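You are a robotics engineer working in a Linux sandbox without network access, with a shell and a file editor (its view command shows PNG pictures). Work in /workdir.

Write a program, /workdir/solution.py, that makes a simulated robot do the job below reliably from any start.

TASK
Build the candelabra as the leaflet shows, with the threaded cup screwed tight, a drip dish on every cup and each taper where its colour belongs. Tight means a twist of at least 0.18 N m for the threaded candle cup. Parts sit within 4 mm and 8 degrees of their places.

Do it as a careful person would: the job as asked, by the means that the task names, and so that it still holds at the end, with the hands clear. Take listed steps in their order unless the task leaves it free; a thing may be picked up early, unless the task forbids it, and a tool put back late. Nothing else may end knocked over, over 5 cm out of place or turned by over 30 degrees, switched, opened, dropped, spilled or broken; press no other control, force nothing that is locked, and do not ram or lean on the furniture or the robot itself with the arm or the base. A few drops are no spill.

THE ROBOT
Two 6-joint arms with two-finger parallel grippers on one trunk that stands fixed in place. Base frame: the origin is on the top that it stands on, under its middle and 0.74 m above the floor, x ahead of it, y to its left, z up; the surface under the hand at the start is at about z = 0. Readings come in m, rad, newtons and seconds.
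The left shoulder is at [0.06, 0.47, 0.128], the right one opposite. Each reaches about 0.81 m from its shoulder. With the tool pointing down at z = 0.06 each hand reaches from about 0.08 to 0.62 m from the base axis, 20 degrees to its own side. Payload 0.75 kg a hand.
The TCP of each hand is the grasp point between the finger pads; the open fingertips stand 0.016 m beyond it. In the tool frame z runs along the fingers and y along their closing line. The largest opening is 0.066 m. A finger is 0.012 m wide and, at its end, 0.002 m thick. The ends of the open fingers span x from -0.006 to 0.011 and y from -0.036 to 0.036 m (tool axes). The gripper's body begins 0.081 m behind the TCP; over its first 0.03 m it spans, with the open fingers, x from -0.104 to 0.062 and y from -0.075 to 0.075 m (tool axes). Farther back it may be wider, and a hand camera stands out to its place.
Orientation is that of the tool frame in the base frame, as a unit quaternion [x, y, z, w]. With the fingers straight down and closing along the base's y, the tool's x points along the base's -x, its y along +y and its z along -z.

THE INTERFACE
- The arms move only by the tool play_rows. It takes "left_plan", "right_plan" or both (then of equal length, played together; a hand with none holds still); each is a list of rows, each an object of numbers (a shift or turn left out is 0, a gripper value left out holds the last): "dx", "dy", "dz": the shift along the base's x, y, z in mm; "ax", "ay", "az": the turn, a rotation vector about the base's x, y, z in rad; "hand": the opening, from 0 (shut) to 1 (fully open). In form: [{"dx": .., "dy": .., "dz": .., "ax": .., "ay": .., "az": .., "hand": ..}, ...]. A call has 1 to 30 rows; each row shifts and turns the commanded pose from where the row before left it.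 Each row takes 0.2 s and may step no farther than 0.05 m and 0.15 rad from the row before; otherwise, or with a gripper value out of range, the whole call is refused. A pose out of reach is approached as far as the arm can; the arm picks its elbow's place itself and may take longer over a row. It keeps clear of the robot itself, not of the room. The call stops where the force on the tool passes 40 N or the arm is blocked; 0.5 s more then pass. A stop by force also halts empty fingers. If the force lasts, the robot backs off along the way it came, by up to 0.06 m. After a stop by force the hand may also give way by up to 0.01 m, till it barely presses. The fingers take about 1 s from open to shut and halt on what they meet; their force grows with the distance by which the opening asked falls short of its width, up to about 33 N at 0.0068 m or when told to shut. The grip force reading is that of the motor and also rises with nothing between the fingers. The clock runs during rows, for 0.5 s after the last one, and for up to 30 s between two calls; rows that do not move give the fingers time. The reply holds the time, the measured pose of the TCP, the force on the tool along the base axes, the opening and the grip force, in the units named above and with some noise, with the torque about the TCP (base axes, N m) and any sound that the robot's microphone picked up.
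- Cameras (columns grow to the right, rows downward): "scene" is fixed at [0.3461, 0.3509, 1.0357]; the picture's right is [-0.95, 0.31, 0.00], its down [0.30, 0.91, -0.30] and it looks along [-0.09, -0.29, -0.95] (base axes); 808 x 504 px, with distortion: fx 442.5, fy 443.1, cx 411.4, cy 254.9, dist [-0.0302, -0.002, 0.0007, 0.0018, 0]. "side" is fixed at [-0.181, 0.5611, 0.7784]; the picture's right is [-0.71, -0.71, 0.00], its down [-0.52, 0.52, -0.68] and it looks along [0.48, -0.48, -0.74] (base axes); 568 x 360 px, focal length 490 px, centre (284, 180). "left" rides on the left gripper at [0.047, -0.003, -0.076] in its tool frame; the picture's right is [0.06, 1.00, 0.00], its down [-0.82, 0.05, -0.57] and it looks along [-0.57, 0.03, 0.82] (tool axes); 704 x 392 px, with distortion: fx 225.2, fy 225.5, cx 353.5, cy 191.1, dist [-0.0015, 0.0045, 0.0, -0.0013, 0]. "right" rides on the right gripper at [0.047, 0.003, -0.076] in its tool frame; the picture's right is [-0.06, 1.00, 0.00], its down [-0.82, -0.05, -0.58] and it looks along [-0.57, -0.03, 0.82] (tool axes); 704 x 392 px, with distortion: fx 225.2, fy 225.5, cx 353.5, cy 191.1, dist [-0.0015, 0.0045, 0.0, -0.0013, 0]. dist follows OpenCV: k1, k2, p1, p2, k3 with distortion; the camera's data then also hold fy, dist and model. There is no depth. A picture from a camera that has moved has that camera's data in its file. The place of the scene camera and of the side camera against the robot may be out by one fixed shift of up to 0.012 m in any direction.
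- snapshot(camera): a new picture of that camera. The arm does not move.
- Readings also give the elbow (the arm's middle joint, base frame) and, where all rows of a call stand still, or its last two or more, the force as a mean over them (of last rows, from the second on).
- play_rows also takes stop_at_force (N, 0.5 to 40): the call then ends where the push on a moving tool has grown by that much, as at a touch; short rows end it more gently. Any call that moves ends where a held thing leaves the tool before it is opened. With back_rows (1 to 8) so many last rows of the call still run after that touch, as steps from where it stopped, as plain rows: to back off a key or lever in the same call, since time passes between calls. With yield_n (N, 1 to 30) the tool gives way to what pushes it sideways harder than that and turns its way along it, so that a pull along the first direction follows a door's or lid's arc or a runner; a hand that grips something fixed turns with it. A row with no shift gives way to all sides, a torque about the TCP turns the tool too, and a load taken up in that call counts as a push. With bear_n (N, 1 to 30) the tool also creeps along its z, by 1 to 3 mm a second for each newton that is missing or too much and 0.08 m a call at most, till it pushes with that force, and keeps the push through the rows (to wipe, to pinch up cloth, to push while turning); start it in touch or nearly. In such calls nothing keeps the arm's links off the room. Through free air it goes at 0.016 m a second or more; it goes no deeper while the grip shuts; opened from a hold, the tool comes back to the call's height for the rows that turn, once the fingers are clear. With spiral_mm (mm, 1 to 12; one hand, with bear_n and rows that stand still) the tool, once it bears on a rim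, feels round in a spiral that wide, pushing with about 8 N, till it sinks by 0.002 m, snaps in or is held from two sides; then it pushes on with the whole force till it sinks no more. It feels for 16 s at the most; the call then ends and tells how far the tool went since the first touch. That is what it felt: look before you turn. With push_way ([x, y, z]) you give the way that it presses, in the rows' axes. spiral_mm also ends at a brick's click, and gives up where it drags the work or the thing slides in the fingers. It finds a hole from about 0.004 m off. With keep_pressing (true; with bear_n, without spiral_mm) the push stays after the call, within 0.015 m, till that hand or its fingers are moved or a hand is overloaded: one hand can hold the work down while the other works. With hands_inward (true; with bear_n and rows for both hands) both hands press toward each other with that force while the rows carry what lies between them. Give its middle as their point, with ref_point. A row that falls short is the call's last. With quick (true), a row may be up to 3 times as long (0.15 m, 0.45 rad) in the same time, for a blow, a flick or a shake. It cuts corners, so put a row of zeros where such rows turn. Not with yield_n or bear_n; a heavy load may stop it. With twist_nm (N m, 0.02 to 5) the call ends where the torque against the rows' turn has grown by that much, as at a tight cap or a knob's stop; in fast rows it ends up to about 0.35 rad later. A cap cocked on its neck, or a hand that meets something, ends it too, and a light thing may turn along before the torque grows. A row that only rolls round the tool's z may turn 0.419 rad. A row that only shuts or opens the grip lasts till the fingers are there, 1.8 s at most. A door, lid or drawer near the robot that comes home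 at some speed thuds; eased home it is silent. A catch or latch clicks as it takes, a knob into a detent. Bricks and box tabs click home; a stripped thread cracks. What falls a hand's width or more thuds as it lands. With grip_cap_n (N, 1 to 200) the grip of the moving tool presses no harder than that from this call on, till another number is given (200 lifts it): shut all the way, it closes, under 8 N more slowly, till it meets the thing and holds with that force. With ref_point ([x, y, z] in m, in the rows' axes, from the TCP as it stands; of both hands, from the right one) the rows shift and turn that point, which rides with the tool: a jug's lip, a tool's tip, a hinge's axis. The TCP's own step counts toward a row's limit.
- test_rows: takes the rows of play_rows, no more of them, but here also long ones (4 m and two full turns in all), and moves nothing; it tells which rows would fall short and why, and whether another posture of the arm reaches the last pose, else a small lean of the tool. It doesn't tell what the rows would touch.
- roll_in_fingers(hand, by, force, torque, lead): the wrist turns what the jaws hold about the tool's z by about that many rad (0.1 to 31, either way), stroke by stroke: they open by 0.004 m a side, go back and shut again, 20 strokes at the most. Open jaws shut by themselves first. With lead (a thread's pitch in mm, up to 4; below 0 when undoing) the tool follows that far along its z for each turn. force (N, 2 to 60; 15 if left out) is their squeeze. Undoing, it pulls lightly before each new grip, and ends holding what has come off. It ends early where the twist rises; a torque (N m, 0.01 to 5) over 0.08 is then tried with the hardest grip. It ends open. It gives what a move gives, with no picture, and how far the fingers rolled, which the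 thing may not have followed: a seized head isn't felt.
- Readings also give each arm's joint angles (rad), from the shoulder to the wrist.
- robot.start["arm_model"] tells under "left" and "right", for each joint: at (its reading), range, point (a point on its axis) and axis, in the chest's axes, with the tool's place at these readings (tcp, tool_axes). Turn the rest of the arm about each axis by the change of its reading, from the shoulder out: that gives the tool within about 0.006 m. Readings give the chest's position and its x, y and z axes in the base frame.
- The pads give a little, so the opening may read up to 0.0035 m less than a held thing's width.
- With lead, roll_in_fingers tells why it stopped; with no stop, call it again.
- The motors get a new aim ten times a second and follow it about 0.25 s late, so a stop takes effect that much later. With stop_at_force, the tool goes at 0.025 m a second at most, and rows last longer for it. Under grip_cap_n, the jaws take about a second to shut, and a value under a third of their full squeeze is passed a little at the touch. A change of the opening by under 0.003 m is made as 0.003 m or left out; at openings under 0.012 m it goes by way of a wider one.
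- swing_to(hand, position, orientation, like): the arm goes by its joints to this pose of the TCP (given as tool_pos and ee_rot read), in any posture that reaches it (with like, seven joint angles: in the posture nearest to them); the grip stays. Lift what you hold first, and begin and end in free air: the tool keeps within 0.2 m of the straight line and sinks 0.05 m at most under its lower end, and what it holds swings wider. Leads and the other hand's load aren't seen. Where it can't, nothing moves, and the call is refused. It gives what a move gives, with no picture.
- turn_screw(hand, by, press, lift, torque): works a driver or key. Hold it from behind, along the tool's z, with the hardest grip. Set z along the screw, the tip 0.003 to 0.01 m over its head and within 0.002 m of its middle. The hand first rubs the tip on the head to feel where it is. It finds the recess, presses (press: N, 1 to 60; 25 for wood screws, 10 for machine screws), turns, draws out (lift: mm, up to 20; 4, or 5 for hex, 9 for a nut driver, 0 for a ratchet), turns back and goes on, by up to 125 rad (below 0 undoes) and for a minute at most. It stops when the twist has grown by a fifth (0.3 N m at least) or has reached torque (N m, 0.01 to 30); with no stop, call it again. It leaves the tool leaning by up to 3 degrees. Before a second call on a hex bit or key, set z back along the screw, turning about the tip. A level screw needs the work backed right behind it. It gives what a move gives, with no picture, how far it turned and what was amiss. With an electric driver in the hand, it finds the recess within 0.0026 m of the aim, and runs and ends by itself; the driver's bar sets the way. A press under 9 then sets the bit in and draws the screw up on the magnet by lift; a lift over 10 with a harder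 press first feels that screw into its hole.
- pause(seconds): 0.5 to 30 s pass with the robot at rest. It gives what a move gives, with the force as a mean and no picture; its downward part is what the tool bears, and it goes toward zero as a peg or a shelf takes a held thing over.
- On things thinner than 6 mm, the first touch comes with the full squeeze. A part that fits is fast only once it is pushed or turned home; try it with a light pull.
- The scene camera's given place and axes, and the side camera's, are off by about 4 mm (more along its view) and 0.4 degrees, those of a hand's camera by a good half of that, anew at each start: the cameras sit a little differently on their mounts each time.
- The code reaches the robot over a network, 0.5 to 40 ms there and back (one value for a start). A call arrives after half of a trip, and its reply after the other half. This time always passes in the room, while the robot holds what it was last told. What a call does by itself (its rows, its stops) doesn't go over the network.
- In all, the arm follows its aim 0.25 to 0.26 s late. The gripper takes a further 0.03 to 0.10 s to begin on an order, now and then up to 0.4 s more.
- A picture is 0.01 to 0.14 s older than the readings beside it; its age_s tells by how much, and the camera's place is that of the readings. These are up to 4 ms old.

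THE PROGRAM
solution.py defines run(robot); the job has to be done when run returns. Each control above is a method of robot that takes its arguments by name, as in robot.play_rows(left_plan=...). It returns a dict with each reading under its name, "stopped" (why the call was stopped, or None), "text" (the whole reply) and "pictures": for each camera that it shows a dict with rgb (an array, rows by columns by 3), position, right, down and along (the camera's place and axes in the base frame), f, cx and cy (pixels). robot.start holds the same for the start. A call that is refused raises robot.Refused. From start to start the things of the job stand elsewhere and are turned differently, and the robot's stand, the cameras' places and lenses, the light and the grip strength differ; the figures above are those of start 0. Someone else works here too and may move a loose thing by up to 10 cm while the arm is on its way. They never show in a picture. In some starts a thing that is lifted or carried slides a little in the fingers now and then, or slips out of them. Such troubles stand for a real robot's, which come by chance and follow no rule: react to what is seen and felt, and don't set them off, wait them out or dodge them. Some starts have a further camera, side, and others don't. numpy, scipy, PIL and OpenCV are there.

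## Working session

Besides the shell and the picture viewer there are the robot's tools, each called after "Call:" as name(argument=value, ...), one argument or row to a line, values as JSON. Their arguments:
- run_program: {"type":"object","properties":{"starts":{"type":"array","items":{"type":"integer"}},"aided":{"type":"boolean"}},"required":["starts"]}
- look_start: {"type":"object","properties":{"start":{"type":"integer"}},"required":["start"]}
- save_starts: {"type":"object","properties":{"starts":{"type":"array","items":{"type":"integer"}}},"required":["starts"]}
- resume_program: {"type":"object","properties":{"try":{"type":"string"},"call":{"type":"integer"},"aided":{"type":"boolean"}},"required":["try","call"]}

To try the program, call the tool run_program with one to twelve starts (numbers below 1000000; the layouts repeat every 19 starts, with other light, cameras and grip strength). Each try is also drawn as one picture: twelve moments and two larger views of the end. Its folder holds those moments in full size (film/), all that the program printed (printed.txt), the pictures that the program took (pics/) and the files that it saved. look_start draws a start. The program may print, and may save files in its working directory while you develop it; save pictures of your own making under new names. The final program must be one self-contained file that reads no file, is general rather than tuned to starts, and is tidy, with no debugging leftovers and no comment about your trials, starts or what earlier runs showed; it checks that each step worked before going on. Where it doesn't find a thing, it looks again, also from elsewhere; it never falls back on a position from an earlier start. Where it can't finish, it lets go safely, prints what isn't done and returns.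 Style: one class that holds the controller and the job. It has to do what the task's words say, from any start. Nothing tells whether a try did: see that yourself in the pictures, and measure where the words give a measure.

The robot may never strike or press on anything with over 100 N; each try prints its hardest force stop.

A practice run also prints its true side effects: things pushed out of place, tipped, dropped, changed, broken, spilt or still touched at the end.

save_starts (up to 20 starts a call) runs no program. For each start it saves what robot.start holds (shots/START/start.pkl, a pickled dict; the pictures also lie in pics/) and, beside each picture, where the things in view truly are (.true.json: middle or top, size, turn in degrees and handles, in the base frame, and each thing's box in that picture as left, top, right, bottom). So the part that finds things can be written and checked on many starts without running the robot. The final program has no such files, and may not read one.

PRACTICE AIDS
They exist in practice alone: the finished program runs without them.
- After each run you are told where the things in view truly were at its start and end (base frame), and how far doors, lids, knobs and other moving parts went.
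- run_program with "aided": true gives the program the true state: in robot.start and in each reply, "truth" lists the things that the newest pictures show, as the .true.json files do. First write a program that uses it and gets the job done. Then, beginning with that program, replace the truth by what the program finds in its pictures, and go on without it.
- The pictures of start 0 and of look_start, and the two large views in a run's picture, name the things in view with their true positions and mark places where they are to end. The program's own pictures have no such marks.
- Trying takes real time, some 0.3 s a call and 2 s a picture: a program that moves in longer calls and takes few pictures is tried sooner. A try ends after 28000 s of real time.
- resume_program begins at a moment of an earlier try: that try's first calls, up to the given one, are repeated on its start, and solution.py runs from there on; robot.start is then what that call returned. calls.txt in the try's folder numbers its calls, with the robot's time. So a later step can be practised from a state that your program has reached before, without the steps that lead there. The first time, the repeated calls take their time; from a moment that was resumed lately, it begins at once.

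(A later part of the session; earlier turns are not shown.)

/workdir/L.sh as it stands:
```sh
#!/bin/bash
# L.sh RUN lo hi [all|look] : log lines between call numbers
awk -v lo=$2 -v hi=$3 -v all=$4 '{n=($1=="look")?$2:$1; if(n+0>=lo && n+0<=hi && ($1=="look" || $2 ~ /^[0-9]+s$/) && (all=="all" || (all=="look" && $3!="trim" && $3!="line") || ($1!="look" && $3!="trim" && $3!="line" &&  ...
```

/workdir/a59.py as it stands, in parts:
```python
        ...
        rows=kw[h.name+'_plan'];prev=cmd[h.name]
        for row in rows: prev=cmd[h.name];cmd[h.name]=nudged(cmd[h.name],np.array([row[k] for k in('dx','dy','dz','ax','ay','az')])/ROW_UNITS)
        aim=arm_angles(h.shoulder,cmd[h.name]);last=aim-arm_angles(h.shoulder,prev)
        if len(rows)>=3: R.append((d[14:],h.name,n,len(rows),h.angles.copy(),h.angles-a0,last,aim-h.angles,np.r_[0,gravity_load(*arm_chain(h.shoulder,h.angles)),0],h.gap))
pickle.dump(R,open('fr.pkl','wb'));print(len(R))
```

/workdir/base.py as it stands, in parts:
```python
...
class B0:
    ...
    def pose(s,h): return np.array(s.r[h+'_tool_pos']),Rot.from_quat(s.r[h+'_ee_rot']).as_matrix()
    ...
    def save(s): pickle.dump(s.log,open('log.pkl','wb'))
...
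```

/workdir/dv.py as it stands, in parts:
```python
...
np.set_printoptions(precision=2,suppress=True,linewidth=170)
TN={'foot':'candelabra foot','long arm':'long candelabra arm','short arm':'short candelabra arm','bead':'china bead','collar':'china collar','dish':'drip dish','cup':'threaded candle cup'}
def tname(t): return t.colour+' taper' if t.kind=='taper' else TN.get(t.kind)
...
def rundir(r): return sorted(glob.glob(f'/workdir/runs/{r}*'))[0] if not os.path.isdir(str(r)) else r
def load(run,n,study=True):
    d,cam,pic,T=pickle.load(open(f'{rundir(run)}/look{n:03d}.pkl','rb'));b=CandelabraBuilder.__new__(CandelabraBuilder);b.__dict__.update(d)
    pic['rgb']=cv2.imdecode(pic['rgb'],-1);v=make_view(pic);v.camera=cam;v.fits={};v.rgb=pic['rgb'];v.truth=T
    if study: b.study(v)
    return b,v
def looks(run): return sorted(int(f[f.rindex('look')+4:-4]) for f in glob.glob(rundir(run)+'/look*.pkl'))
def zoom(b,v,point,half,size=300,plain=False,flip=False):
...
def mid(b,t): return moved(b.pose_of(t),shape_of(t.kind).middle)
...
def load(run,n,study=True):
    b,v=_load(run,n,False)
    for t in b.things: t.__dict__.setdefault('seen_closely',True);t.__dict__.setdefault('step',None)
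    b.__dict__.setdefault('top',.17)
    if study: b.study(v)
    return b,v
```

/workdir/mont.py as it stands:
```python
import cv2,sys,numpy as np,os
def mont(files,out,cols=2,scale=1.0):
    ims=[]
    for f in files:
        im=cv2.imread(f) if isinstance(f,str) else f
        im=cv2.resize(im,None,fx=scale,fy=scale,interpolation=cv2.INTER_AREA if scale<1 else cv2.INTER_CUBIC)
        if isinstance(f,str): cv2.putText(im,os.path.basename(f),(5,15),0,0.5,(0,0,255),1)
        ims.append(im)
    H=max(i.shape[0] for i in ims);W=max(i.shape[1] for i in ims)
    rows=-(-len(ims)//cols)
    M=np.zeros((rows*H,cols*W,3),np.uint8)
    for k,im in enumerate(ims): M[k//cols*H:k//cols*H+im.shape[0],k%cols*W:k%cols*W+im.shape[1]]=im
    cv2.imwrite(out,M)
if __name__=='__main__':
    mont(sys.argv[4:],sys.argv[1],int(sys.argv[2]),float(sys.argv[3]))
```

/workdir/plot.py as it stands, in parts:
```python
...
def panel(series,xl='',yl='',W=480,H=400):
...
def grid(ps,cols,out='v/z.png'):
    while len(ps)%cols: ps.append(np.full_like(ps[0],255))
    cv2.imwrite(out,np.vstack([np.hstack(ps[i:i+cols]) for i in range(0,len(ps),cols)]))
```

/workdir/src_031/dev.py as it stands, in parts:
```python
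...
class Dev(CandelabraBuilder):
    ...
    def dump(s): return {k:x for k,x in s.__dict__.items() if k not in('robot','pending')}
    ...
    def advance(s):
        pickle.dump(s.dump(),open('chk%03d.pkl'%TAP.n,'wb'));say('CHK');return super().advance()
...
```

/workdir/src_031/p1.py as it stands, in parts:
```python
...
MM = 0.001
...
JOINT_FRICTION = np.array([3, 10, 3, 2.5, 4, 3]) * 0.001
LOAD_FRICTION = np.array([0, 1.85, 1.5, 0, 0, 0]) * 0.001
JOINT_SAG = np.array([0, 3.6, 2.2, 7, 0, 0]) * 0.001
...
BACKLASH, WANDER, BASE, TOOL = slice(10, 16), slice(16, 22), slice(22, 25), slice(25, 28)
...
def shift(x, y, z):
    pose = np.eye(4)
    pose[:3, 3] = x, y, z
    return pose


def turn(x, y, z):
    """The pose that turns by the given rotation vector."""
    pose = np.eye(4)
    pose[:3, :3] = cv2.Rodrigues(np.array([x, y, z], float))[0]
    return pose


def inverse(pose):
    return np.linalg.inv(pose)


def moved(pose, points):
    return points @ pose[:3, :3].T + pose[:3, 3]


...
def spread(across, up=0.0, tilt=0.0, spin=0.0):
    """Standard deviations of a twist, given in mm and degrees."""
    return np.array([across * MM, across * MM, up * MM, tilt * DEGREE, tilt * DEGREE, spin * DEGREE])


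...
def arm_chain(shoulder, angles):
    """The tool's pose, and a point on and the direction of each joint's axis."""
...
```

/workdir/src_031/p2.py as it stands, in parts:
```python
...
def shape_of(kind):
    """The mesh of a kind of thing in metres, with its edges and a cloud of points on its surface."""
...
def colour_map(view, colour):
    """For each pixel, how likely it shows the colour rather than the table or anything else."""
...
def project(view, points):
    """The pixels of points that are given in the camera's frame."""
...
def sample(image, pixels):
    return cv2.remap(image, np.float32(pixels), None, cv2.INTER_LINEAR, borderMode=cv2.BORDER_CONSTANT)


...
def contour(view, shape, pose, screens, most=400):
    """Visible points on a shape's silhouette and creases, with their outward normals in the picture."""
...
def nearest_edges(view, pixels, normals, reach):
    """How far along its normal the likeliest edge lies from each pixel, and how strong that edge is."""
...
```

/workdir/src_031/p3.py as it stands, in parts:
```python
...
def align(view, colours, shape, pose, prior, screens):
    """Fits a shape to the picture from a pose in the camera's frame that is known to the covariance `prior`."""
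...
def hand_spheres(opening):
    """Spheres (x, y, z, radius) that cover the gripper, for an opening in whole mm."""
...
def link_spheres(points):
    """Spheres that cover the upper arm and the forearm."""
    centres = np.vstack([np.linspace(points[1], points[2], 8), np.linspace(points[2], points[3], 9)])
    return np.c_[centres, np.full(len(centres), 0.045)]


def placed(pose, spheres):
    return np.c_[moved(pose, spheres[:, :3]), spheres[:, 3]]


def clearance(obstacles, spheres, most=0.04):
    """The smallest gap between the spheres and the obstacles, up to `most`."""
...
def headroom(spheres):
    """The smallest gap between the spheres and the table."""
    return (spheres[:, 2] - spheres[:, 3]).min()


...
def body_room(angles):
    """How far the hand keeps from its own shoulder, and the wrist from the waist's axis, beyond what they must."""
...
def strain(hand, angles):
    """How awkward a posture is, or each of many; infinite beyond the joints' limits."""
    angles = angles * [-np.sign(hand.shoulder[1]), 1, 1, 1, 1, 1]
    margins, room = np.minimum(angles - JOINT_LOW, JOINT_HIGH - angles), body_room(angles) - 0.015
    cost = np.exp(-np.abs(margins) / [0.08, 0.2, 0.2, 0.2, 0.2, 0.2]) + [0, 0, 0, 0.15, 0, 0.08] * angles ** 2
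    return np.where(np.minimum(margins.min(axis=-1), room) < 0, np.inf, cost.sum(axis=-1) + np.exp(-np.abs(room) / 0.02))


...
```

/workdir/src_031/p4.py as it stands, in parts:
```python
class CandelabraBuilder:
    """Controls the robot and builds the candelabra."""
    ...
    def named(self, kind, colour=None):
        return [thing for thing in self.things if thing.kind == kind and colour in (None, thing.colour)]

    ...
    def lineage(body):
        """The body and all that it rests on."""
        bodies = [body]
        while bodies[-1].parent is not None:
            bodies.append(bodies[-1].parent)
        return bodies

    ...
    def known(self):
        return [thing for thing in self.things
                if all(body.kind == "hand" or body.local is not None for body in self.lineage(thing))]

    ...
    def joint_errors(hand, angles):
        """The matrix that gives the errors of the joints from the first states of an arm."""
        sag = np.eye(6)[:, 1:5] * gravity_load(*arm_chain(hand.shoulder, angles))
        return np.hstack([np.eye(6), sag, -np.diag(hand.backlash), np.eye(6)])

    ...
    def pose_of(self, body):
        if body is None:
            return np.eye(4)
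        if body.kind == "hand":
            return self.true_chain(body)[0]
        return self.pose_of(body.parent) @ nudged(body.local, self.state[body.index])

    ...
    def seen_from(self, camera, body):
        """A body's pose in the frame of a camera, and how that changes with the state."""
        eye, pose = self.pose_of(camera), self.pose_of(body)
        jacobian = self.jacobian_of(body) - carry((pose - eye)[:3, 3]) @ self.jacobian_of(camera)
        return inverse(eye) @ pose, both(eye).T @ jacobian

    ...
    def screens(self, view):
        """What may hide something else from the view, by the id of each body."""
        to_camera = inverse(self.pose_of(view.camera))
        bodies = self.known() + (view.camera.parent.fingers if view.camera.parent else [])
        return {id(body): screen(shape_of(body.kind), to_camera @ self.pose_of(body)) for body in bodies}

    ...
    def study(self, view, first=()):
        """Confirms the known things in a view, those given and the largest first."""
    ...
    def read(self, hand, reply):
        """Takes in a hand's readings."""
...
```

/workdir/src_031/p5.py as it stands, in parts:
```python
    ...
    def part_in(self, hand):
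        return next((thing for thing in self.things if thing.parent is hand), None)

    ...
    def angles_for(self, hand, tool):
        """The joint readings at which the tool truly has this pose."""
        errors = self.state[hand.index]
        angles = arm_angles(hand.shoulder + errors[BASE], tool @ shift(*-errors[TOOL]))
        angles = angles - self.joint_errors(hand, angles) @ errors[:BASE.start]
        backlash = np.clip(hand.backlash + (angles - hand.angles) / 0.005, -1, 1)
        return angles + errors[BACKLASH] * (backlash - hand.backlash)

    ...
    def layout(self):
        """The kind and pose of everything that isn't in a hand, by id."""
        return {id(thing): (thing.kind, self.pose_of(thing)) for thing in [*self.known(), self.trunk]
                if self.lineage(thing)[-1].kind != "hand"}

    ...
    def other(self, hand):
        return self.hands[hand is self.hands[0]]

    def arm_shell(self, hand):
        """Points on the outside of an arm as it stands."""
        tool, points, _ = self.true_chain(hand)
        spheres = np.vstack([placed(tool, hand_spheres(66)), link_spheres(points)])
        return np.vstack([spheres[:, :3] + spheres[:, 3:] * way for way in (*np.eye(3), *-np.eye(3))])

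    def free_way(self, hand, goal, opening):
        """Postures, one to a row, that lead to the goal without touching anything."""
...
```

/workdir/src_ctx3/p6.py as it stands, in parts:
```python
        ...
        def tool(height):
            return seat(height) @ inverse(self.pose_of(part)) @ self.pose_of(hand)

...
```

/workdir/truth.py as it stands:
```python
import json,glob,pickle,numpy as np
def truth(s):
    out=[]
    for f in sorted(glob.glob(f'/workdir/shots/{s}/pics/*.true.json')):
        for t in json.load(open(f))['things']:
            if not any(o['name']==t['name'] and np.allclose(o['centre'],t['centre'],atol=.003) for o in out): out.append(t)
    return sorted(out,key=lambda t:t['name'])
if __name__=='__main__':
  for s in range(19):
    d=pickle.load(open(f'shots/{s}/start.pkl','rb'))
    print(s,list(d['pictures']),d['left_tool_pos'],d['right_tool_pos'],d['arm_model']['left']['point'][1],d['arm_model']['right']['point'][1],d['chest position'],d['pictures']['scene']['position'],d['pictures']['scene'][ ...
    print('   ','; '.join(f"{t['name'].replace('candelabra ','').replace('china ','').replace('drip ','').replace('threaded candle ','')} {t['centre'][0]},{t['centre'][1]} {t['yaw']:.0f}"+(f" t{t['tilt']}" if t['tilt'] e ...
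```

```bash
cd /workdir && cat plot.py; sed -i "s/if len(rows)>=3: R.append/R.append/" a59.py && sed -i "s/h.gap))/h.gap,np.array([arm_angles(h.shoulder,p) for p in path])))/; s/for row in rows: prev=cmd\[h.name\];cmd\[h.name\]=nudged(cmd\[h.name\],np.array(\[row\[k\] for k in('dx','dy','dz','ax','ay','az')\])\/ROW_UNITS)/path=[prev]\n        for row in rows: prev=cmd[h.name];cmd[h.name]=nudged(cmd[h.name],np.array([row[k] for k in('dx','dy','dz','ax','ay','az')])\/ROW_UNITS);path.append(cmd[h.name])/" a59.py && python a59.py && cat > a61.py <<'E'
from dv import *
from plot import *
R=pickle.load(open('fr.pkl','rb'))
P=[]
for j in (1,2,0,4):
  for s in (1,-1):
    pts=[]
    for a,b in zip(R,R[1:]):
        if a[:2]!=b[:2] or b[2]-a[2]>2 or not(s*a[5][j]>.02 and s*a[6][j]>.001): continue
        d=np.diff(b[10][:,j])*s
        if d.max()>.0005 or d.sum()>-.001 or abs(b[9]-a[9])>.002: continue
        f=JOINT_FRICTION[j]+LOAD_FRICTION[j]*abs(b[8][j])
        pts.append((-s*b[5][j]*1000,-s*(b[7][j]+JOINT_SAG[j]*b[8][j]-a[7][j]-JOINT_SAG[j]*a[8][j])/f))
    P.append(np.array(pts));print(j,s,len(pts))
pickle.dump(P,open('v/P.pkl','wb'))
E
python a61.py
```

```text
import numpy as np,cv2
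def panel(series,xl='',yl='',W=480,H=400):
    img=np.full((H,W,3),255,np.uint8)
    X=np.concatenate([s[0] for s in series]);Y=np.concatenate([s[1] for s in series])
    x0,x1,y0,y1=X.min(),X.max()+1e-9,Y.min(),Y.max()+1e-9
    f=lambda x,y:(int(50+(x-x0)/(x1-x0)*(W-60)),int(H-30-(y-y0)/(y1-y0)*(H-40)))
    for t in np.linspace(0,1,6):
        x=x0+t*(x1-x0);y=y0+t*(y1-y0)
        cv2.line(img,f(x,y0),f(x,y1),(230,230,230));cv2.line(img,f(x0,y),f(x1,y),(230,230,230))
        cv2.putText(img,'%.3g'%x,(f(x,y0)[0]-15,H-16),0,.38,(0,0,0));cv2.putText(img,'%.3g'%y,(2,f(x0,y)[1]+3),0,.38,(0,0,0))
    for xs,ys,c,r in series:
        P=[f(x,y) for x,y in zip(xs,ys)]
        if r==0:
            for a,b in zip(P,P[1:]): cv2.line(img,a,b,c)
        else:
            for p in P: cv2.circle(img,p,r,c,-1)
    cv2.putText(img,xl+' vs '+yl,(W//2-60,H-3),0,.45,(0,0,0));return img
def grid(ps,cols,out='v/z.png'):
    while len(ps)%cols: ps.append(np.full_like(ps[0],255))
    cv2.imwrite(out,np.vstack([np.hstack(ps[i:i+cols]) for i in range(0,len(ps),cols)]))
4511
1 1 112
1 -1 84
2 1 63
2 -1 155
0 1 39
0 -1 57
4 1 93
4 -1 68
```

```bash
cd /workdir && python - <<'E'
import pickle,numpy as np
from plot import *
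P=pickle.load(open('v/P.pkl','rb'));ps=[]
for k,j in enumerate((1,2,0,4)):
    S=[]
    for p,c in zip(P[2*k:2*k+2],((255,0,0),(0,0,255))):
        p=p[(p[:,0]<60)&(np.abs(p[:,1])<5)];S.append((p[:,0],p[:,1],c,2))
    ps.append(panel(S,'back mrad j%d'%j,'swing/f'))
grid(ps,2)
E
```

```text
(no output)
```

View /workdir/v/z.png

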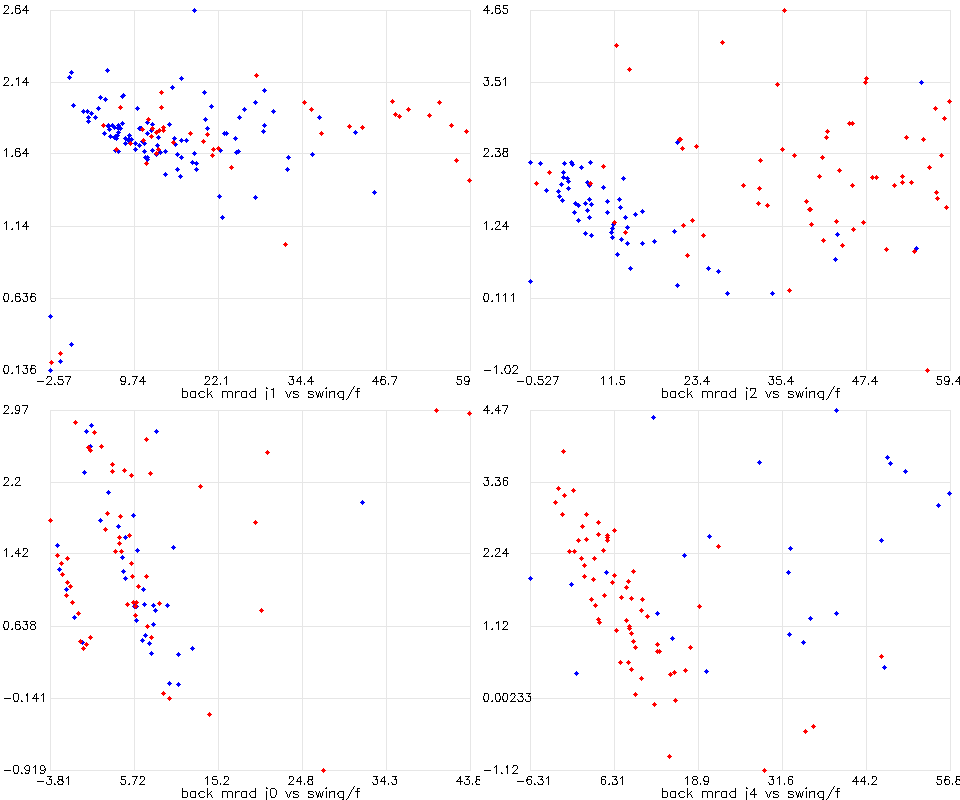

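```bash
cd /workdir && ./L.sh 031_start5 165 247 look | cut -c1-140; python - <<'E'
from dv import *
ims=[]
for n in [n for n in looks('031_start5') if 165<n<242]:
    b,v=load('031_start5',n);c=b.named('cup')[0]
    if c.local is None: continue
    T=[t for t in v.truth if 'threaded' in t['name']]
    print(n,np.round(mid(b,c)*1000,1),np.round(b.pose_of(c)[:3,2],2),T and (np.round(np.array(T[0]['centre'])*1000,1),{k:x for k,x in T[0].items() if k not in('name','centre','box')}))
    ims.append(zoom(b,v,mid(b,c),.05,240));cv2.putText(ims[-1],str(n),(5,15),0,.5,(0,0,0))
while len(ims)%6: ims.append(ims[0]*0)
cv2.imwrite('v/z.png',np.vstack([np.hstack(ims[i:i+6]) for i in range(0,len(ims),6)]))
E
```

```text
 look 165 left: lea+100 foo+92 lon+78 sho+78 cup!46 bea+100 col+79 tap+89 tap+96 tap+94 tap+98 tap+100 rac+84 dis+81 dis+68 pos+78
165 273s left [0.692, -0.146, 0.359]
165 273s CHK
165 273s leg cup left 3 3.64 45.92
 look 168 left: foo+87 lon!54 cup+57
 look 170 left: foo+84 cup+56
174 289s grip cup 34.00
175 290s TROUBLE the fingers missed the cup
175 290s CHK
176 292s leg cup left 3 5.59 28.60
 look 179 left: foo+91 lon!22 sho+70 cup+65 bea!0
 look 181 left: foo+85 cup+66
183 302s grip cup 35.90
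184 304s TROUBLE the fingers missed the cup
184 304s CHK
185 306s leg cup left 3 5.14 44.75
 look 188 left: foo+89 lon!39 cup+41
188 311s TROUBLE the cup has moved
188 311s CHK
188 311s leg cup left 3 5.52 44.98
 look 191 left: foo+90 cup+46 tap+82
 look 193 left: foo+90 cup+44
195 321s grip cup 34.60
196 322s TROUBLE the fingers missed the cup
196 322s CHK
197 324s leg cup left 3 6.41 44.78
 look 200 left: foo+91 lon!28 cup+46 bea+60
 look 202 left: foo+87 cup+41
204 334s grip cup 34.20
205 335s TROUBLE the fingers missed the cup
205 335s CHK
206 337s leg cup left 3 7.98 34.84
 look 209 left: foo+90 lon!32 sho+76 cup+56
 look 213 left: foo+89 lon!53 cup+61
217 353s grip cup 25.50
 look 219 left: foo+91 lon+59 cup!31 bea!78
 look 223 left: lon+77 cup+44
225 368s down [-0.5 0.0 -5.6 | 0.0 0.0 0.0]
226 369s down [0.4 -0.4 -1.2 | 0.0 0.0 0.0]
229 372s CHK
 look 229 left: cup+49
229 372s leg cup left 2 1.78 46.68
 look 232 left: foo+90 sho+74 cup+42 tap!29 tap!12 tap!33 tap!45 tap!13 rac+65
 look 234 left: foo+58 sho!40 cup+40 tap+67 tap!64 tap+79 tap+70 tap!58 rac+87
239 388s grip cup 33.10
240 389s TROUBLE the fingers missed the cup
240 389s CHK
241 391s leg cup left 2 2.54 42.73
 look 245 left: foo+91 cup+36
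 look 247 left: foo+99 cup!34 MISSING cup
247 403s TROUBLE the cup isn't where it was
247 403s Traceback (most recent call last):
247 403s real 636 cpu 60
168 [425.7 125.1  19.5] [-0.49 -0.87  0.02] (array([431., 130.,  19.]), {'size': [0.038, 0.038, 0.046], 'yaw': -123.0, 'tilt': 90, 'foot_top_z': [0.0, 0.038]})
170 [425.7 125.1  19.6] [-0.49 -0.87  0.02] (array([431., 130.,  19.]), {'size': [0.038, 0.038, 0.046], 'yaw': -123.0, 'tilt': 90, 'foot_top_z': [0.0, 0.038]})
179 [423.1 126.9  19.2] [-0.55 -0.83  0.  ] (array([428., 132.,  19.]), {'size': [0.038, 0.038, 0.046], 'yaw': 147.0, 'tilt': 90, 'foot_top_z': [-0.004, 0.041]})
181 [422.4 127.4  19. ] [-0.55 -0.83 -0.  ] (array([428., 132.,  19.]), {'size': [0.038, 0.038, 0.046], 'yaw': 147.0, 'tilt': 90, 'foot_top_z': [-0.004, 0.041]})
188 [422.5 127.3  18.9] [-0.55 -0.83 -0.  ] (array([420., 142.,  18.]), {'size': [0.038, 0.038, 0.046], 'yaw': 145.0, 'tilt': 101, 'foot_top_z': [-0.009, 0.044]})
191 [414.4 140.4  18.7] [-0.52 -0.86 -0.02] (array([420., 142.,  18.]), {'size': [0.038, 0.038, 0.046], 'yaw': 145.0, 'tilt': 101, 'foot_top_z': [-0.009, 0.044]})
193 [414.6 140.4  18.6] [-0.5  -0.87 -0.02] (array([420., 142.,  18.]), {'size': [0.038, 0.038, 0.046], 'yaw': 145.0, 'tilt': 101, 'foot_top_z': [-0.009, 0.044]})
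200 [414.7 140.2  18.6] [-0.5  -0.86 -0.02] (array([419., 144.,  18.]), {'size': [0.038, 0.038, 0.046], 'yaw': 144.0, 'tilt': 101, 'foot_top_z': [-0.009, 0.044]})
202 [412.7 141.8  18.8] [-0.53 -0.84 -0.01] (array([419., 144.,  18.]), {'size': [0.038, 0.038, 0.046], 'yaw': 144.0, 'tilt': 101, 'foot_top_z': [-0.009, 0.044]})
209 [414.3 138.3  19.1] [-0.61 -0.8   0.  ] (array([417., 144.,  18.]), {'size': [0.038, 0.038, 0.046], 'yaw': 144.0, 'tilt': 101, 'foot_top_z': [-0.009, 0.044]})
213 [410.4 141.4  18.8] [-0.54 -0.84 -0.01] (array([418., 144.,  18.]), {'size': [0.038, 0.038, 0.046], 'yaw': 145.0, 'tilt': 98, 'foot_top_z': [-0.009, 0.045]})
219 [415.9 141.7  66.2] [-0.58 -0.81 -0.03] (array([430., 155.,  66.]), {'size': [0.038, 0.038, 0.046], 'yaw': 134.0, 'tilt': 96, 'foot_top_z': [0.037, 0.096]})
223 [439.2 220.6  77.8] [ 0.01  1.   -0.  ] (array([442., 210.,  80.]), {'size': [0.038, 0.038, 0.046], 'yaw': -9.0, 'tilt': 94, 'foot_top_z': [0.057, 0.102]})
229 [439.7 220.5  19. ] [ 0.  1. -0.] (array([445., 222.,  18.]), {'size': [0.038, 0.038, 0.046], 'yaw': -11.0, 'tilt': 101, 'foot_top_z': [-0.009, 0.044]})
232 [442.2 220.8  18.3] [ 0.08  1.   -0.03] (array([445., 222.,  18.]), {'size': [0.038, 0.038, 0.046], 'yaw': -11.0, 'tilt': 101, 'foot_top_z': [-0.009, 0.044]})
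234 [442.4 228.4  19.5] [0.07 1.   0.02] (array([445., 222.,  18.]), {'size': [0.038, 0.038, 0.046], 'yaw': -11.0, 'tilt': 101, 'foot_top_z': [-0.009, 0.044]})
```

View /workdir/v/z.png

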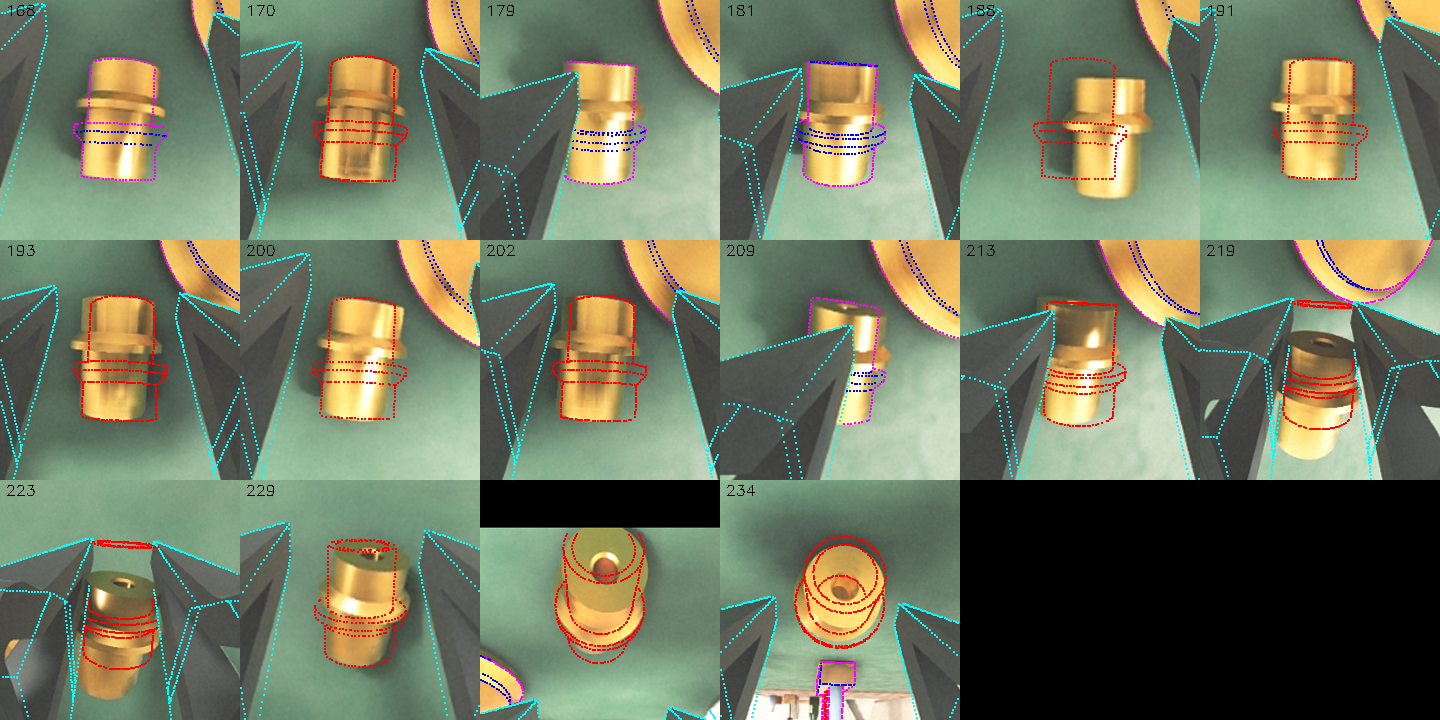

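```bash
cd /workdir && cat > a62.py <<'E'
from dv import *
import sys
# a62.py kind RUN:lo:hi ... : zooms on a part after the program's own study
kind=sys.argv[1].replace('_',' ');ims=[]
for a in sys.argv[2:]:
  run,lo,hi=a.split(':')
  for n in [n for n in looks(run) if int(lo)<=n<=int(hi)]:
    b,v=load(run,n);cs=[c for c in b.named(kind) if c.local is not None]
    E=b.pose_of(v.camera.parent or v.camera)[:3,3]
    T=[t for t in v.truth or [] if t['name']==tname(b.named(kind)[0]) or kind=='taper' and 'taper' in t['name']]
    if cs: c=min(cs,key=lambda t:np.linalg.norm(mid(b,t)-E));p=mid(b,c);f=v.fits.get(id(c))
    elif T: p=np.array(T[0]['centre']);c=f=None
    else: continue
    T=sorted(T,key=lambda t:np.linalg.norm(p-t['centre']))
    print(run[4:],n,v.camera.kind,c and np.round(p*1000),c and np.round(b.pose_of(c)[:3,2],2),f and '%.2f'%f.agreement,T and (np.round(np.array(T[0]['centre'])*1000).tolist(),T[0].get('tilt')))
    ims.append(zoom(b,v,p,max(.05,1.3*shape_of(kind).radius),240));cv2.putText(ims[-1],str(n),(5,15),0,.5,(0,0,0))
while len(ims)%6: ims.append(ims[0]*0)
cv2.imwrite('v/z.png',np.vstack([np.hstack(ims[i:i+6]) for i in range(0,len(ims),6)]))
E
python a62.py cup 031_start6:190:222 031_start0:159:172 031_start11:216:232
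```

```text
start6 192 left [181. 141.  84.] [-0.05 -0.01  1.  ] 0.77 ([181.0, 144.0, 86.0], 3)
start6 198 left [180. 140.  23.] [0. 0. 1.] 0.86 ([180.0, 143.0, 23.0], 0)
start6 204 right [180. 140.  23.] [0. 0. 1.] 0.45 ([180.0, 143.0, 23.0], 0)
start6 207 right [176. 149.  23.] [0. 0. 1.] 0.32 ([180.0, 143.0, 23.0], 0)
start6 209 right None None None ([180.0, 143.0, 23.0], 0)
start6 215 left None None None ([180.0, 143.0, 23.0], 0)
start6 221 right [180. 140.  23.] [-0.  0.  1.] 0.47 ([180.0, 143.0, 23.0], 0)
start6 222 right None None None ([180.0, 143.0, 23.0], 0)
start0 161 left [402. 299.  18.] [-0.82  0.58 -0.04] 0.26 ([404.0, 301.0, 19.0], 90)
start0 162 left None None None ([404.0, 301.0, 19.0], 90)
start0 165 left None None None ([404.0, 301.0, 19.0], 90)
start0 168 scene None None None ([404.0, 301.0, 19.0], 90)
start0 171 left [402. 298.  19.] [ 0.82 -0.57  0.01] 0.66 ([404.0, 301.0, 19.0], 90)
start11 218 left [ 37. 172.  19.] [-0.89 -0.45 -0.03] 0.56 ([42.0, 174.0, 19.0], 90)
start11 220 left [ 37. 173.  19.] [-0.89 -0.45 -0.02] 0.57 ([42.0, 174.0, 19.0], 90)
start11 227 left [ 37. 173.  19.] [-0.89 -0.45 -0.02] 0.05 ([93.0, 81.0, 19.0], 90)
start11 228 left None None None ([95.0, 77.0, 19.0], 90)
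start11 231 left None None None ([96.0, 76.0, 19.0], 90)
```

View /workdir/v/z.png

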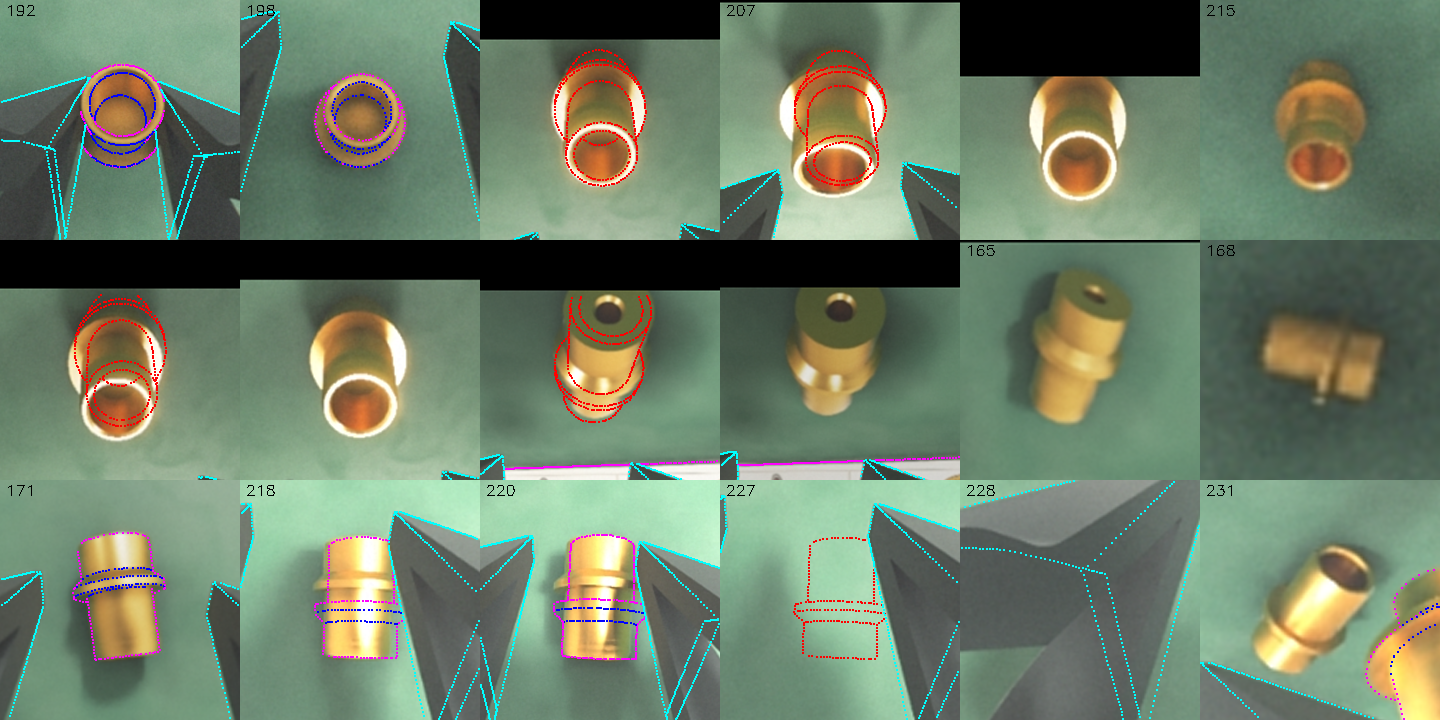

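```bash
cd /workdir && python a54.py 031_start6:204:cup:45 031_start6:221:cup:45; cat > a63.py <<'E'
from dv import *
import sys
for d in sorted(glob.glob('runs/031_*')):
    log=[l.split() for l in open(d+'/log.txt')];g=[int(w[0]) for w in log if w[2:4]==['grip','cup']]
    if not g: continue
    ok=[int(w[0]) for w in log if w[2:4]==['grip','cup'] and 24<float(w[4])<29][0]
    L=[n for n in looks(d) if n<ok];b=load(d,L[-1],False)[0];true=b.pose_of(b.named('cup')[0])[:3,2]*(-1 if d.endswith('t5') else 1);out=[]
    for n in L:
        b,v=load(d,n,False);c=b.named('cup')[0]
        if c.local is None:
            if n>L[0]: continue
            b,_=load(d,L[1],False);c=b.named('cup')[0];v.camera=b.fixed_cameras[0] if v.camera.kind=='scene' else b.fixed_cameras[1]
            if c.local is None: continue
        b.study(v)
        if not v.fits.get(id(c)) : continue
        P,J=b.seen_from(v.camera,c);prior=J@b.covariance@J.T+np.diag(spread(1,1,2,2)**2);S=[f for k,f in b.screens(v).items() if k!=id(c)];m=shape_of('cup').middle
        F=shift(*m)@turn(np.pi,0,0)@shift(*-m);fits=[align(v,colour_map(v,'brass'),shape_of('cup'),P@X,prior,S) for X in (np.eye(4),F)]
        if None in fits: continue
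        if b.pose_of(c)[:3,2]@true<0: fits=fits[::-1]
        out.append('%s%.0f/%d:%+.0f,%+.0f,%+.0f'%(v.camera.kind[:2],np.linalg.norm(P[:3,3])*100,fits[0].size,*[100*(getattr(fits[0],k)-getattr(fits[1],k)) for k in('agreement','support','score')]))
    print(d[14:],' '.join(out[:9]+out[9:][-3:]))
E
python a63.py
```

```text
031_start6:204:cup:45 agr 0.45 sup 0.20 col 0.33 tab 0.00 score 0.51 False 203
031_start6:221:cup:45 agr 0.47 sup 0.23 col 0.41 tab 0.00 score 0.59 False 206
0 sc102/45:+0,+31,+11 si101/52:+25,+22,+0 le40/57:+27,+21,+9 le45/73:+30,+28,+10 ri43/43:+4,+8,+9 le22/54:+27,+31,+10 le21/67:+30,+36,+17 le20/237:+51,+39,+20 le17/222:+29,+39,+9 le15/181:+35,+29,+9 le16/124:+23,+30,+14 le12/177:+41,+40,+15
1 sc154/50:-21,-6,+11 ri66/43:+18,+19,+12 le30/123:+47,+44,+18 ri33/86:+36,+39,+8 le21/90:+40,+35,+10 le20/94:+22,+39,+10 le21/25:+22,+34,+12 le29/111:+55,+44,+19 le27/134:+49,+46,+21 le32/100:+39,+41,+10 le14/179:+21,+26,+11 le11/225:+23,+18,+0
10 sc115/34:+4,+7,+10 le38/60:+20,+27,+8 le45/87:+31,+32,+11 ri55/42:+17,+19,+3 le24/27:-46,-17,-34 le24/75:+30,+21,+14 le22/86:+15,+17,+11 le24/25:+4,+3,-4 le15/219:+45,+19,+16 le13/212:+27,+11,+11
11 sc105/55:-9,-22,+0 si96/46:-22,-15,-6 le36/76:-8,-17,-10 sc105/59:-4,-9,-2 si96/52:-10,-17,-2 ri65/17:-13,+11,+8 ri41/43:-34,-28,-16 le37/55:+6,-5,-6 sc105/61:-5,-9,-4 ri15/166:+42,+37,+16 ri16/138:+18,+30,+15 ri12/199:+36,+35,+19
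12 sc140/42:+12,+20,+9 si143/40:+29,+20,+9 le33/79:+7,+35,+19 ri65/57:+14,+18,+2 le16/145:+25,+42,+11 le12/206:+36,+33,+13
13 sc115/38:-1,+4,+7 le37/62:+21,+23,+2 le44/108:+39,+30,+14 ri49/41:+43,+17,+6 le40/87:+28,+34,+14 ri41/62:+29,+16,+2 ri40/60:+32,+21,+16 ri41/54:+23,+14,+11 ri41/52:+10,+17,+4 le15/122:+48,+40,+18 le13/210:+54,+45,+19 le9/254:+36,+39,+24
4 sc136/47:+2,+19,+1 le40/63:+9,+24,+9 le45/87:+8,+16,+13 ri42/55:+24,+18,+5 le16/166:+28,+42,+20 le13/265:+24,+43,+26 le15/174:+36,+40,+22 le15/216:+35,+32,+16 le13/207:+32,+20,+6
5 sc161/40:-16,+3,+6 si133/34:+5,-4,-5 le47/17:+4,+1,-1 ri64/42:+10,+2,-4 le31/95:+36,+40,+15 ri31/118:+33,+31,+8 le26/52:-9,+19,+13 le26/52:+8,+18,+10 le34/34:+19,+29,-1 le11/165:+27,+20,+21 le16/90:+4,+8,+14 le13/123:+26,+23,+21
6 sc109/42:+12,+11,+1 si124/40:+11,+16,+1 le40/50:+35,+24,+4 le42/24:-2,-7,-9 ri47/53:-6,+18,+1 le17/184:+48,+35,+22 le14/77:+53,+38,+17 le16/119:+63,+44,+26 le15/225:+26,+21,+14 le13/205:+17,+7,+8
8 sc153/48:+9,+3,+6 le47/58:+18,+24,+12 le52/25:+27,+14,-2 le37/77:-12,+18,+4 le35/70:-16,+14,+7 le23/102:+28,+20,+16 le21/127:+10,+18,+12 le22/20:+32,+56,+26 le15/217:+33,+21,+21 le13/203:+9,+4,+15
9 sc103/57:+2,+21,+6 le44/62:+29,+17,+20 ri44/55:+20,+19,+1 ri33/119:+50,+39,+12 le31/14:+29,+2,-4 ri20/101:+35,+34,+7 ri18/108:+31,+38,+8 ri20/40:-3,+16,+2 le16/101:+25,+30,+11 le12/150:+44,+44,+16
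```

View /workdir/v/z.png

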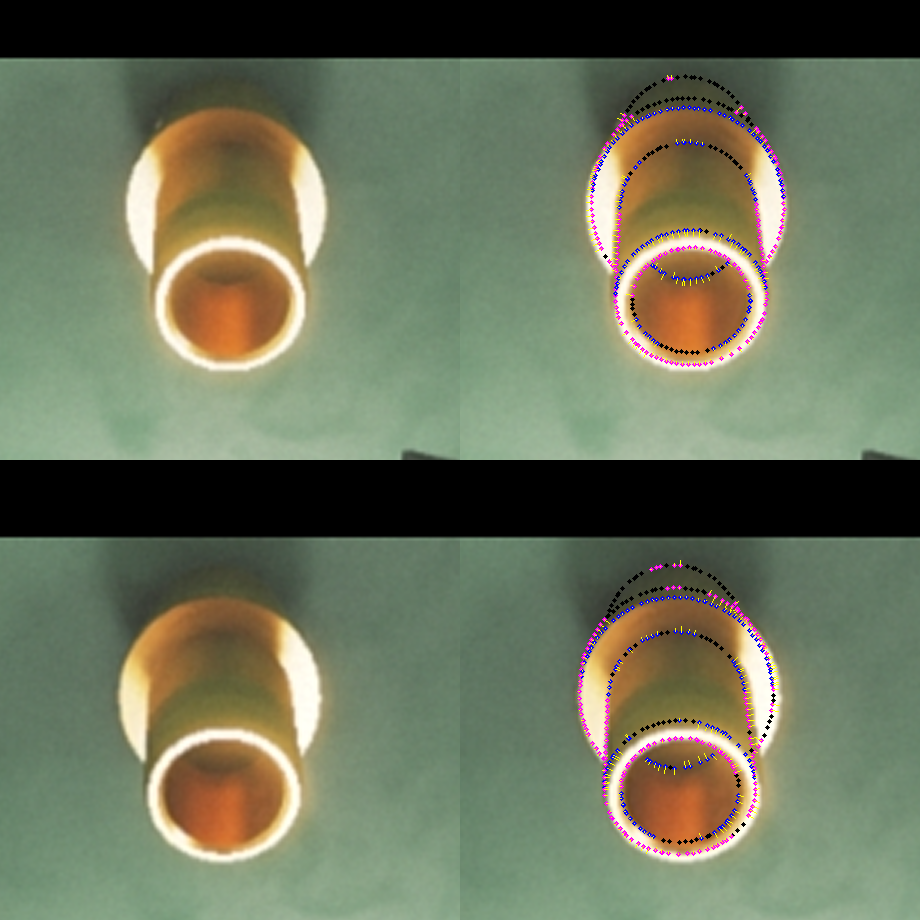

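```bash
cd /workdir && cat > a64.py <<'E'
from dv import *
import sys
rng=np.random.default_rng(0);D=[]
for d in sorted(glob.glob('runs/031_*')):
    L=looks(d)
    for n in list(rng.choice(L,min(25,len(L)),replace=False))+([204,221] if d.endswith('t6') else []):
        b,v=load(d,n)
        if not v.camera.parent: continue
        S=b.screens(v)
        for t in b.known():
            f=v.fits.get(id(t))
            if not f or f.agreement<.4 or f.pose[2,3]>.25 or t.kind in('rack','leaflet'): continue
            l=contour(v,shape_of(t.kind),f.pose,[x for k,x in S.items() if k!=id(t)]);px=project(v,moved(f.pose,l.points))
            if not len(px): continue
            g,st=nearest_edges(v,px,l.normals,3);e=px+g[:,None]*l.normals
            a,c=[sample(v.image,(e+s*2*l.normals)[None])[0] for s in(-1,1)];way=np.sign(a.sum(1)-c.sum(1));hi=np.where(way[:,None]>0,a,c)
            D+=[(t.colour=='brass',hi[i].min(),hi[i].mean(),g[i]*way[i],st[i],int(d[14:])) for i in range(len(g)) if st[i]>6]
D=np.array(D);np.save('v/D.npy',D)
for br in(1,0):
  for lo,hi in((0,100),(100,140),(140,170),(170,190),(190,210),(210,225),(225,240),(240,256)):
    m=(D[:,0]==br)&(D[:,1]>=lo)&(D[:,1]<hi);print(br,lo,hi,m.sum(),'med %.2f q25 %.2f q75 %.2f'%tuple(np.percentile(D[m,3],[50,25,75])) if m.sum() else '')
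E
time python a64.py
```

```text
1 0 100 72327 med -0.03 q25 -0.52 q75 0.36
1 100 140 32621 med 0.01 q25 -0.46 q75 0.45
1 140 170 10977 med -0.04 q25 -0.70 q75 0.39
1 170 190 5061 med -0.08 q25 -0.88 q75 0.33
1 190 210 4337 med -0.10 q25 -0.90 q75 0.33
1 210 225 3227 med -0.13 q25 -1.07 q75 0.37
1 225 240 2937 med -0.10 q25 -0.98 q75 0.37
1 240 256 2071 med 0.03 q25 -0.78 q75 0.45
0 0 100 6841 med 0.07 q25 -0.42 q75 0.51
0 100 140 20552 med 0.09 q25 -0.24 q75 0.52
0 140 170 21714 med 0.11 q25 -0.13 q75 0.44
0 170 190 14602 med 0.11 q25 -0.13 q75 0.38
0 190 210 15343 med 0.12 q25 -0.10 q75 0.36
0 210 225 10518 med 0.10 q25 -0.12 q75 0.36
0 225 240 7461 med 0.08 q25 -0.18 q75 0.33
0 240 256 6884 med 0.11 q25 -0.17 q75 0.43
real	1m34.247s
user	2m35.984s
sys	0m0.797s
```

```bash
cd /workdir && cat > a65.py <<'E'
from dv import *
import sys
# why no free way: replay advance() from a checkpoint with a dummy robot up to the first travel
class Stop(Exception): pass
def chk(run,n):
    b=CandelabraBuilder.__new__(CandelabraBuilder);b.__dict__.update(pickle.load(open(rundir(run)+'/chk%03d.pkl'%n,'rb')));return b
def explain(b,hand,goal,opening):
    lay=b.layout();sph=hand_spheres(max(int(hand.gap/MM),opening or 0))
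    for nm,q in(('start',hand.angles),('goal',goal)):
        e=hand.joint_errors@b.state[hand.index][:BASE.start];tool,pts,_=arm_chain(hand.shoulder,q+e);g=placed(tool,sph);L=link_spheres(pts)
        near=sorted([(round(clearance(cKDTree(moved(p,shape_of(k).cloud)),np.vstack([g,L]),.1)*1000),k) for k,p in lay.values()]+[(round(clearance(cKDTree(b.arm_shell(b.other(hand))),np.vstack([g,L]),.1)*1000),'other')])[:2]
        print('  ',nm,q,np.round(tool[:3,3]*1000),'head %.0f body %.0f'%(headroom(g)*1000,body_room(q)*1000),near,'strain %.1f'%strain(hand,q))
if __name__=='__main__':
  for a in sys.argv[1:]:
    run,n=a.split(':');b=chk(run,int(n));print(a)
    def travel(hand,tool,opening=None):
        goal=b.angles_for(hand,tool);t=time.time();w=b.free_way(hand,goal,opening);print(' ',hand.name,'way',w and len(w),'%.1fs'%(time.time()-t),'held',b.part_in(hand) and b.part_in(hand).kind);explain(b,hand,goal,opening);raise Stop
    b.travel=travel;b.recover=lambda:None
    try: b.advance()
    except Stop: pass
E
python a65.py 031_start10:638 031_start12:609 031_start13:397 031_start4:122 031_start6:301; ./L.sh 031_start6 254 268 look
```

```text
031_start10:638
  right way None 0.5s held None
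   start [ 1.1   0.49  0.62  0.06  1.77 -0.06] [284.  -7. 303.] head 285 body 373 [(10, 'taper'), (54, 'taper')] strain 0.8
   goal [ 0.75  0.56  1.09  0.24  1.35 -1.  ] [421. -69. 133.] head 115 body 354 [(11, 'taper'), (13, 'taper')] strain 0.2
031_start12:609
  right way None 0.7s held None
   start [ 1.15  0.49  0.84 -0.36  1.1   0.38] [366.  62. 294.] head 276 body 425 [(10, 'taper'), (39, 'taper')] strain 0.4
   goal [ 0.79  0.37  1.45  0.2   0.89 -0.64] [418. -67. 134.] head 116 body 334 [(10, 'taper'), (13, 'taper')] strain 0.1
031_start13:397
  left way None 1.9s held None
   start [-0.68  0.19  1.55 -0.15  0.99  0.43] [431. 137. 187.] head 169 body 299 [(24, 'cup'), (40, 'long arm')] strain 0.1
   goal [-1.15 -0.09  2.46 -1.48  0.33  1.83] [163. 108.  77.] head 60 body 147 [(3, 'dish'), (9, 'long arm')] strain 1.7
031_start4:122
  left way None 4.8s held short arm
   start [-0.55  0.03  2.08 -0.31  1.11  1.87] [298. 263.  76.] head 58 body 141 [(38, 'long arm'), (71, 'cup')] strain 0.3
   goal [-1.07  0.14  1.49  0.15  1.17 -0.54] [308.  74. 209.] head 191 body 289 [(26, 'post'), (60, 'bead')] strain 0.1
031_start6:301
  right way 9 0.1s held cup
   start [ 1.28  0.87  0.63  0.23  1.48 -0.8 ] [182. 123. 108.] head 91 body 409 [(30, 'long arm'), (83, 'short arm')] strain 1.6
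   goal [ 1.27  0.77  0.81  0.32  1.57 -1.52] [160.  80. 109.] head 92 body 375 [(28, 'long arm'), (74, 'short arm')] strain 1.2
 look 254 left: foo+98 sho+70 dis+73 dis+69 dis+96
254 462s leg cup right 2 6.21 19.92
 look 260 right: foo+100 cup+65 dis+83
 look 262 right: foo+100 cup+80 dis+88
264 485s grip cup 27.50
 look 266 right: foo+98 cup+79
267 488s TROUBLE the right arm has no free way
267 488s CHK
```

```bash
cd /workdir && python - <<'E'
s=open('a65.py').read()
s=s.replace("    for nm,q in(","""    for thing in b.known():
        if b.lineage(thing)[-1] is hand:
            cloud=moved(inverse(b.pose_of(hand))@b.pose_of(thing),shape_of(thing.kind).cloud[::4]);sph=np.vstack([sph,np.c_[cloud,np.zeros(len(cloud))]])
    for nm,q in(""").replace("('goal',goal))","*[(str(k),hand.angles+(goal-hand.angles)*k/5) for k in range(1,5)],('goal',goal))")
open('a65.py','w').write(s)
E
python a65.py 031_start4:122 031_start6:267;./L.sh 031_start4 112 140 look; ./L.sh 031_start6 267 279 look
```

```text
031_start4:122
  left way None 4.7s held short arm
   start [-0.55  0.03  2.08 -0.31  1.11  1.87] [298. 263.  76.] head 48 body 141 [(1, 'long arm'), (57, 'foot')] strain 0.3
   1 [-0.65  0.05  1.96 -0.22  1.12  1.38] [312. 230.  96.] head 60 body 171 [(10, 'long arm'), (46, 'bead')] strain 0.2
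   2 [-0.76  0.08  1.84 -0.12  1.14  0.9 ] [321. 194. 119.] head 82 body 201 [(1, 'long arm'), (41, 'bead')] strain 0.1
   3 [-0.86  0.1   1.73 -0.03  1.15  0.42] [324. 154. 146.] head 114 body 231 [(3, 'long arm'), (49, 'bead')] strain 0.0
   4 [-0.97  0.12  1.61  0.06  1.16 -0.06] [319. 114. 176.] head 151 body 260 [(20, 'post'), (29, 'bead')] strain 0.0
   goal [-1.07  0.14  1.49  0.15  1.17 -0.54] [308.  74. 209.] head 189 body 289 [(22, 'post'), (59, 'bead')] strain 0.1
031_start6:267
  right way 5 0.1s held cup
   start [1.28 0.85 0.7  0.24 1.34 2.5 ] [185. 139. 108.] head 71 body 419 [(22, 'long arm'), (66, 'short arm')] strain 1.9
   1 [1.28 0.82 0.75 0.24 1.32 2.49] [185. 136. 106.] head 69 body 415 [(22, 'long arm'), (62, 'short arm')] strain 1.8
   2 [1.28 0.8  0.8  0.25 1.29 2.48] [184. 131. 104.] head 67 body 411 [(22, 'long arm'), (58, 'short arm')] strain 1.7
   3 [1.28 0.78 0.85 0.25 1.27 2.47] [184. 127. 102.] head 65 body 407 [(24, 'long arm'), (53, 'short arm')] strain 1.6
   4 [1.28 0.75 0.9  0.26 1.24 2.46] [184. 122. 100.] head 63 body 402 [(24, 'long arm'), (48, 'short arm')] strain 1.5
   goal [1.27 0.73 0.95 0.26 1.22 2.45] [183. 117.  98.] head 61 body 397 [(25, 'long arm'), (43, 'short arm')] strain 1.4
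112 191s leg short arm left 1 1.23 15.01
 look 115 left: foo+93 lon+77 sho+68 rac+56 dis+77 dis+85
 look 117 left: lon+69 sho+75 dis!80 dis+80
119 202s grip short arm 36.60
 look 121 left: foo+85 sho+71 rac+93 dis+77 dis!79
122 205s TROUBLE the left arm has no free way
122 205s CHK
123 211s TROUBLE the left arm has no free way
123 211s CHK
124 216s TROUBLE the left arm has no free way
124 216s CHK
125 220s TROUBLE the left arm has no free way
125 220s CHK
126 225s TROUBLE the left arm has no free way
126 225s CHK
 look 130 left: lea+73 sho+64
132 242s down [0.2 0.0 -7.5 | 0.0 0.0 0.0]
133 243s down [-0.7 -0.1 -2.5 | 0.0 0.0 0.0]
134 244s down [-1.4 0.1 -0.8 | 0.0 0.0 0.0]
137 246s CHK
 look 137 left: lea!47 foo!34 sho+80
137 246s leg short arm left 1 1.87 14.94
 look 140 left: sho+68
267 488s TROUBLE the right arm has no free way
267 488s CHK
 look 270 right: foo+96 cup+78
272 494s down [0.1 -0.3 -5.5 | 0.0 0.0 0.0]
273 495s down [-0.1 -1.8 -5.3 | 0.0 0.0 0.0]
274 496s down [-0.2 -2.6 -5.2 | 0.0 0.0 0.0]
275 497s down [-0.2 -2.8 -5.0 | 0.0 0.0 0.0]
278 500s CHK
 look 278 right: foo+100 cup+69 dis+92
278 500s leg cup right 2 4.33 14.98
```

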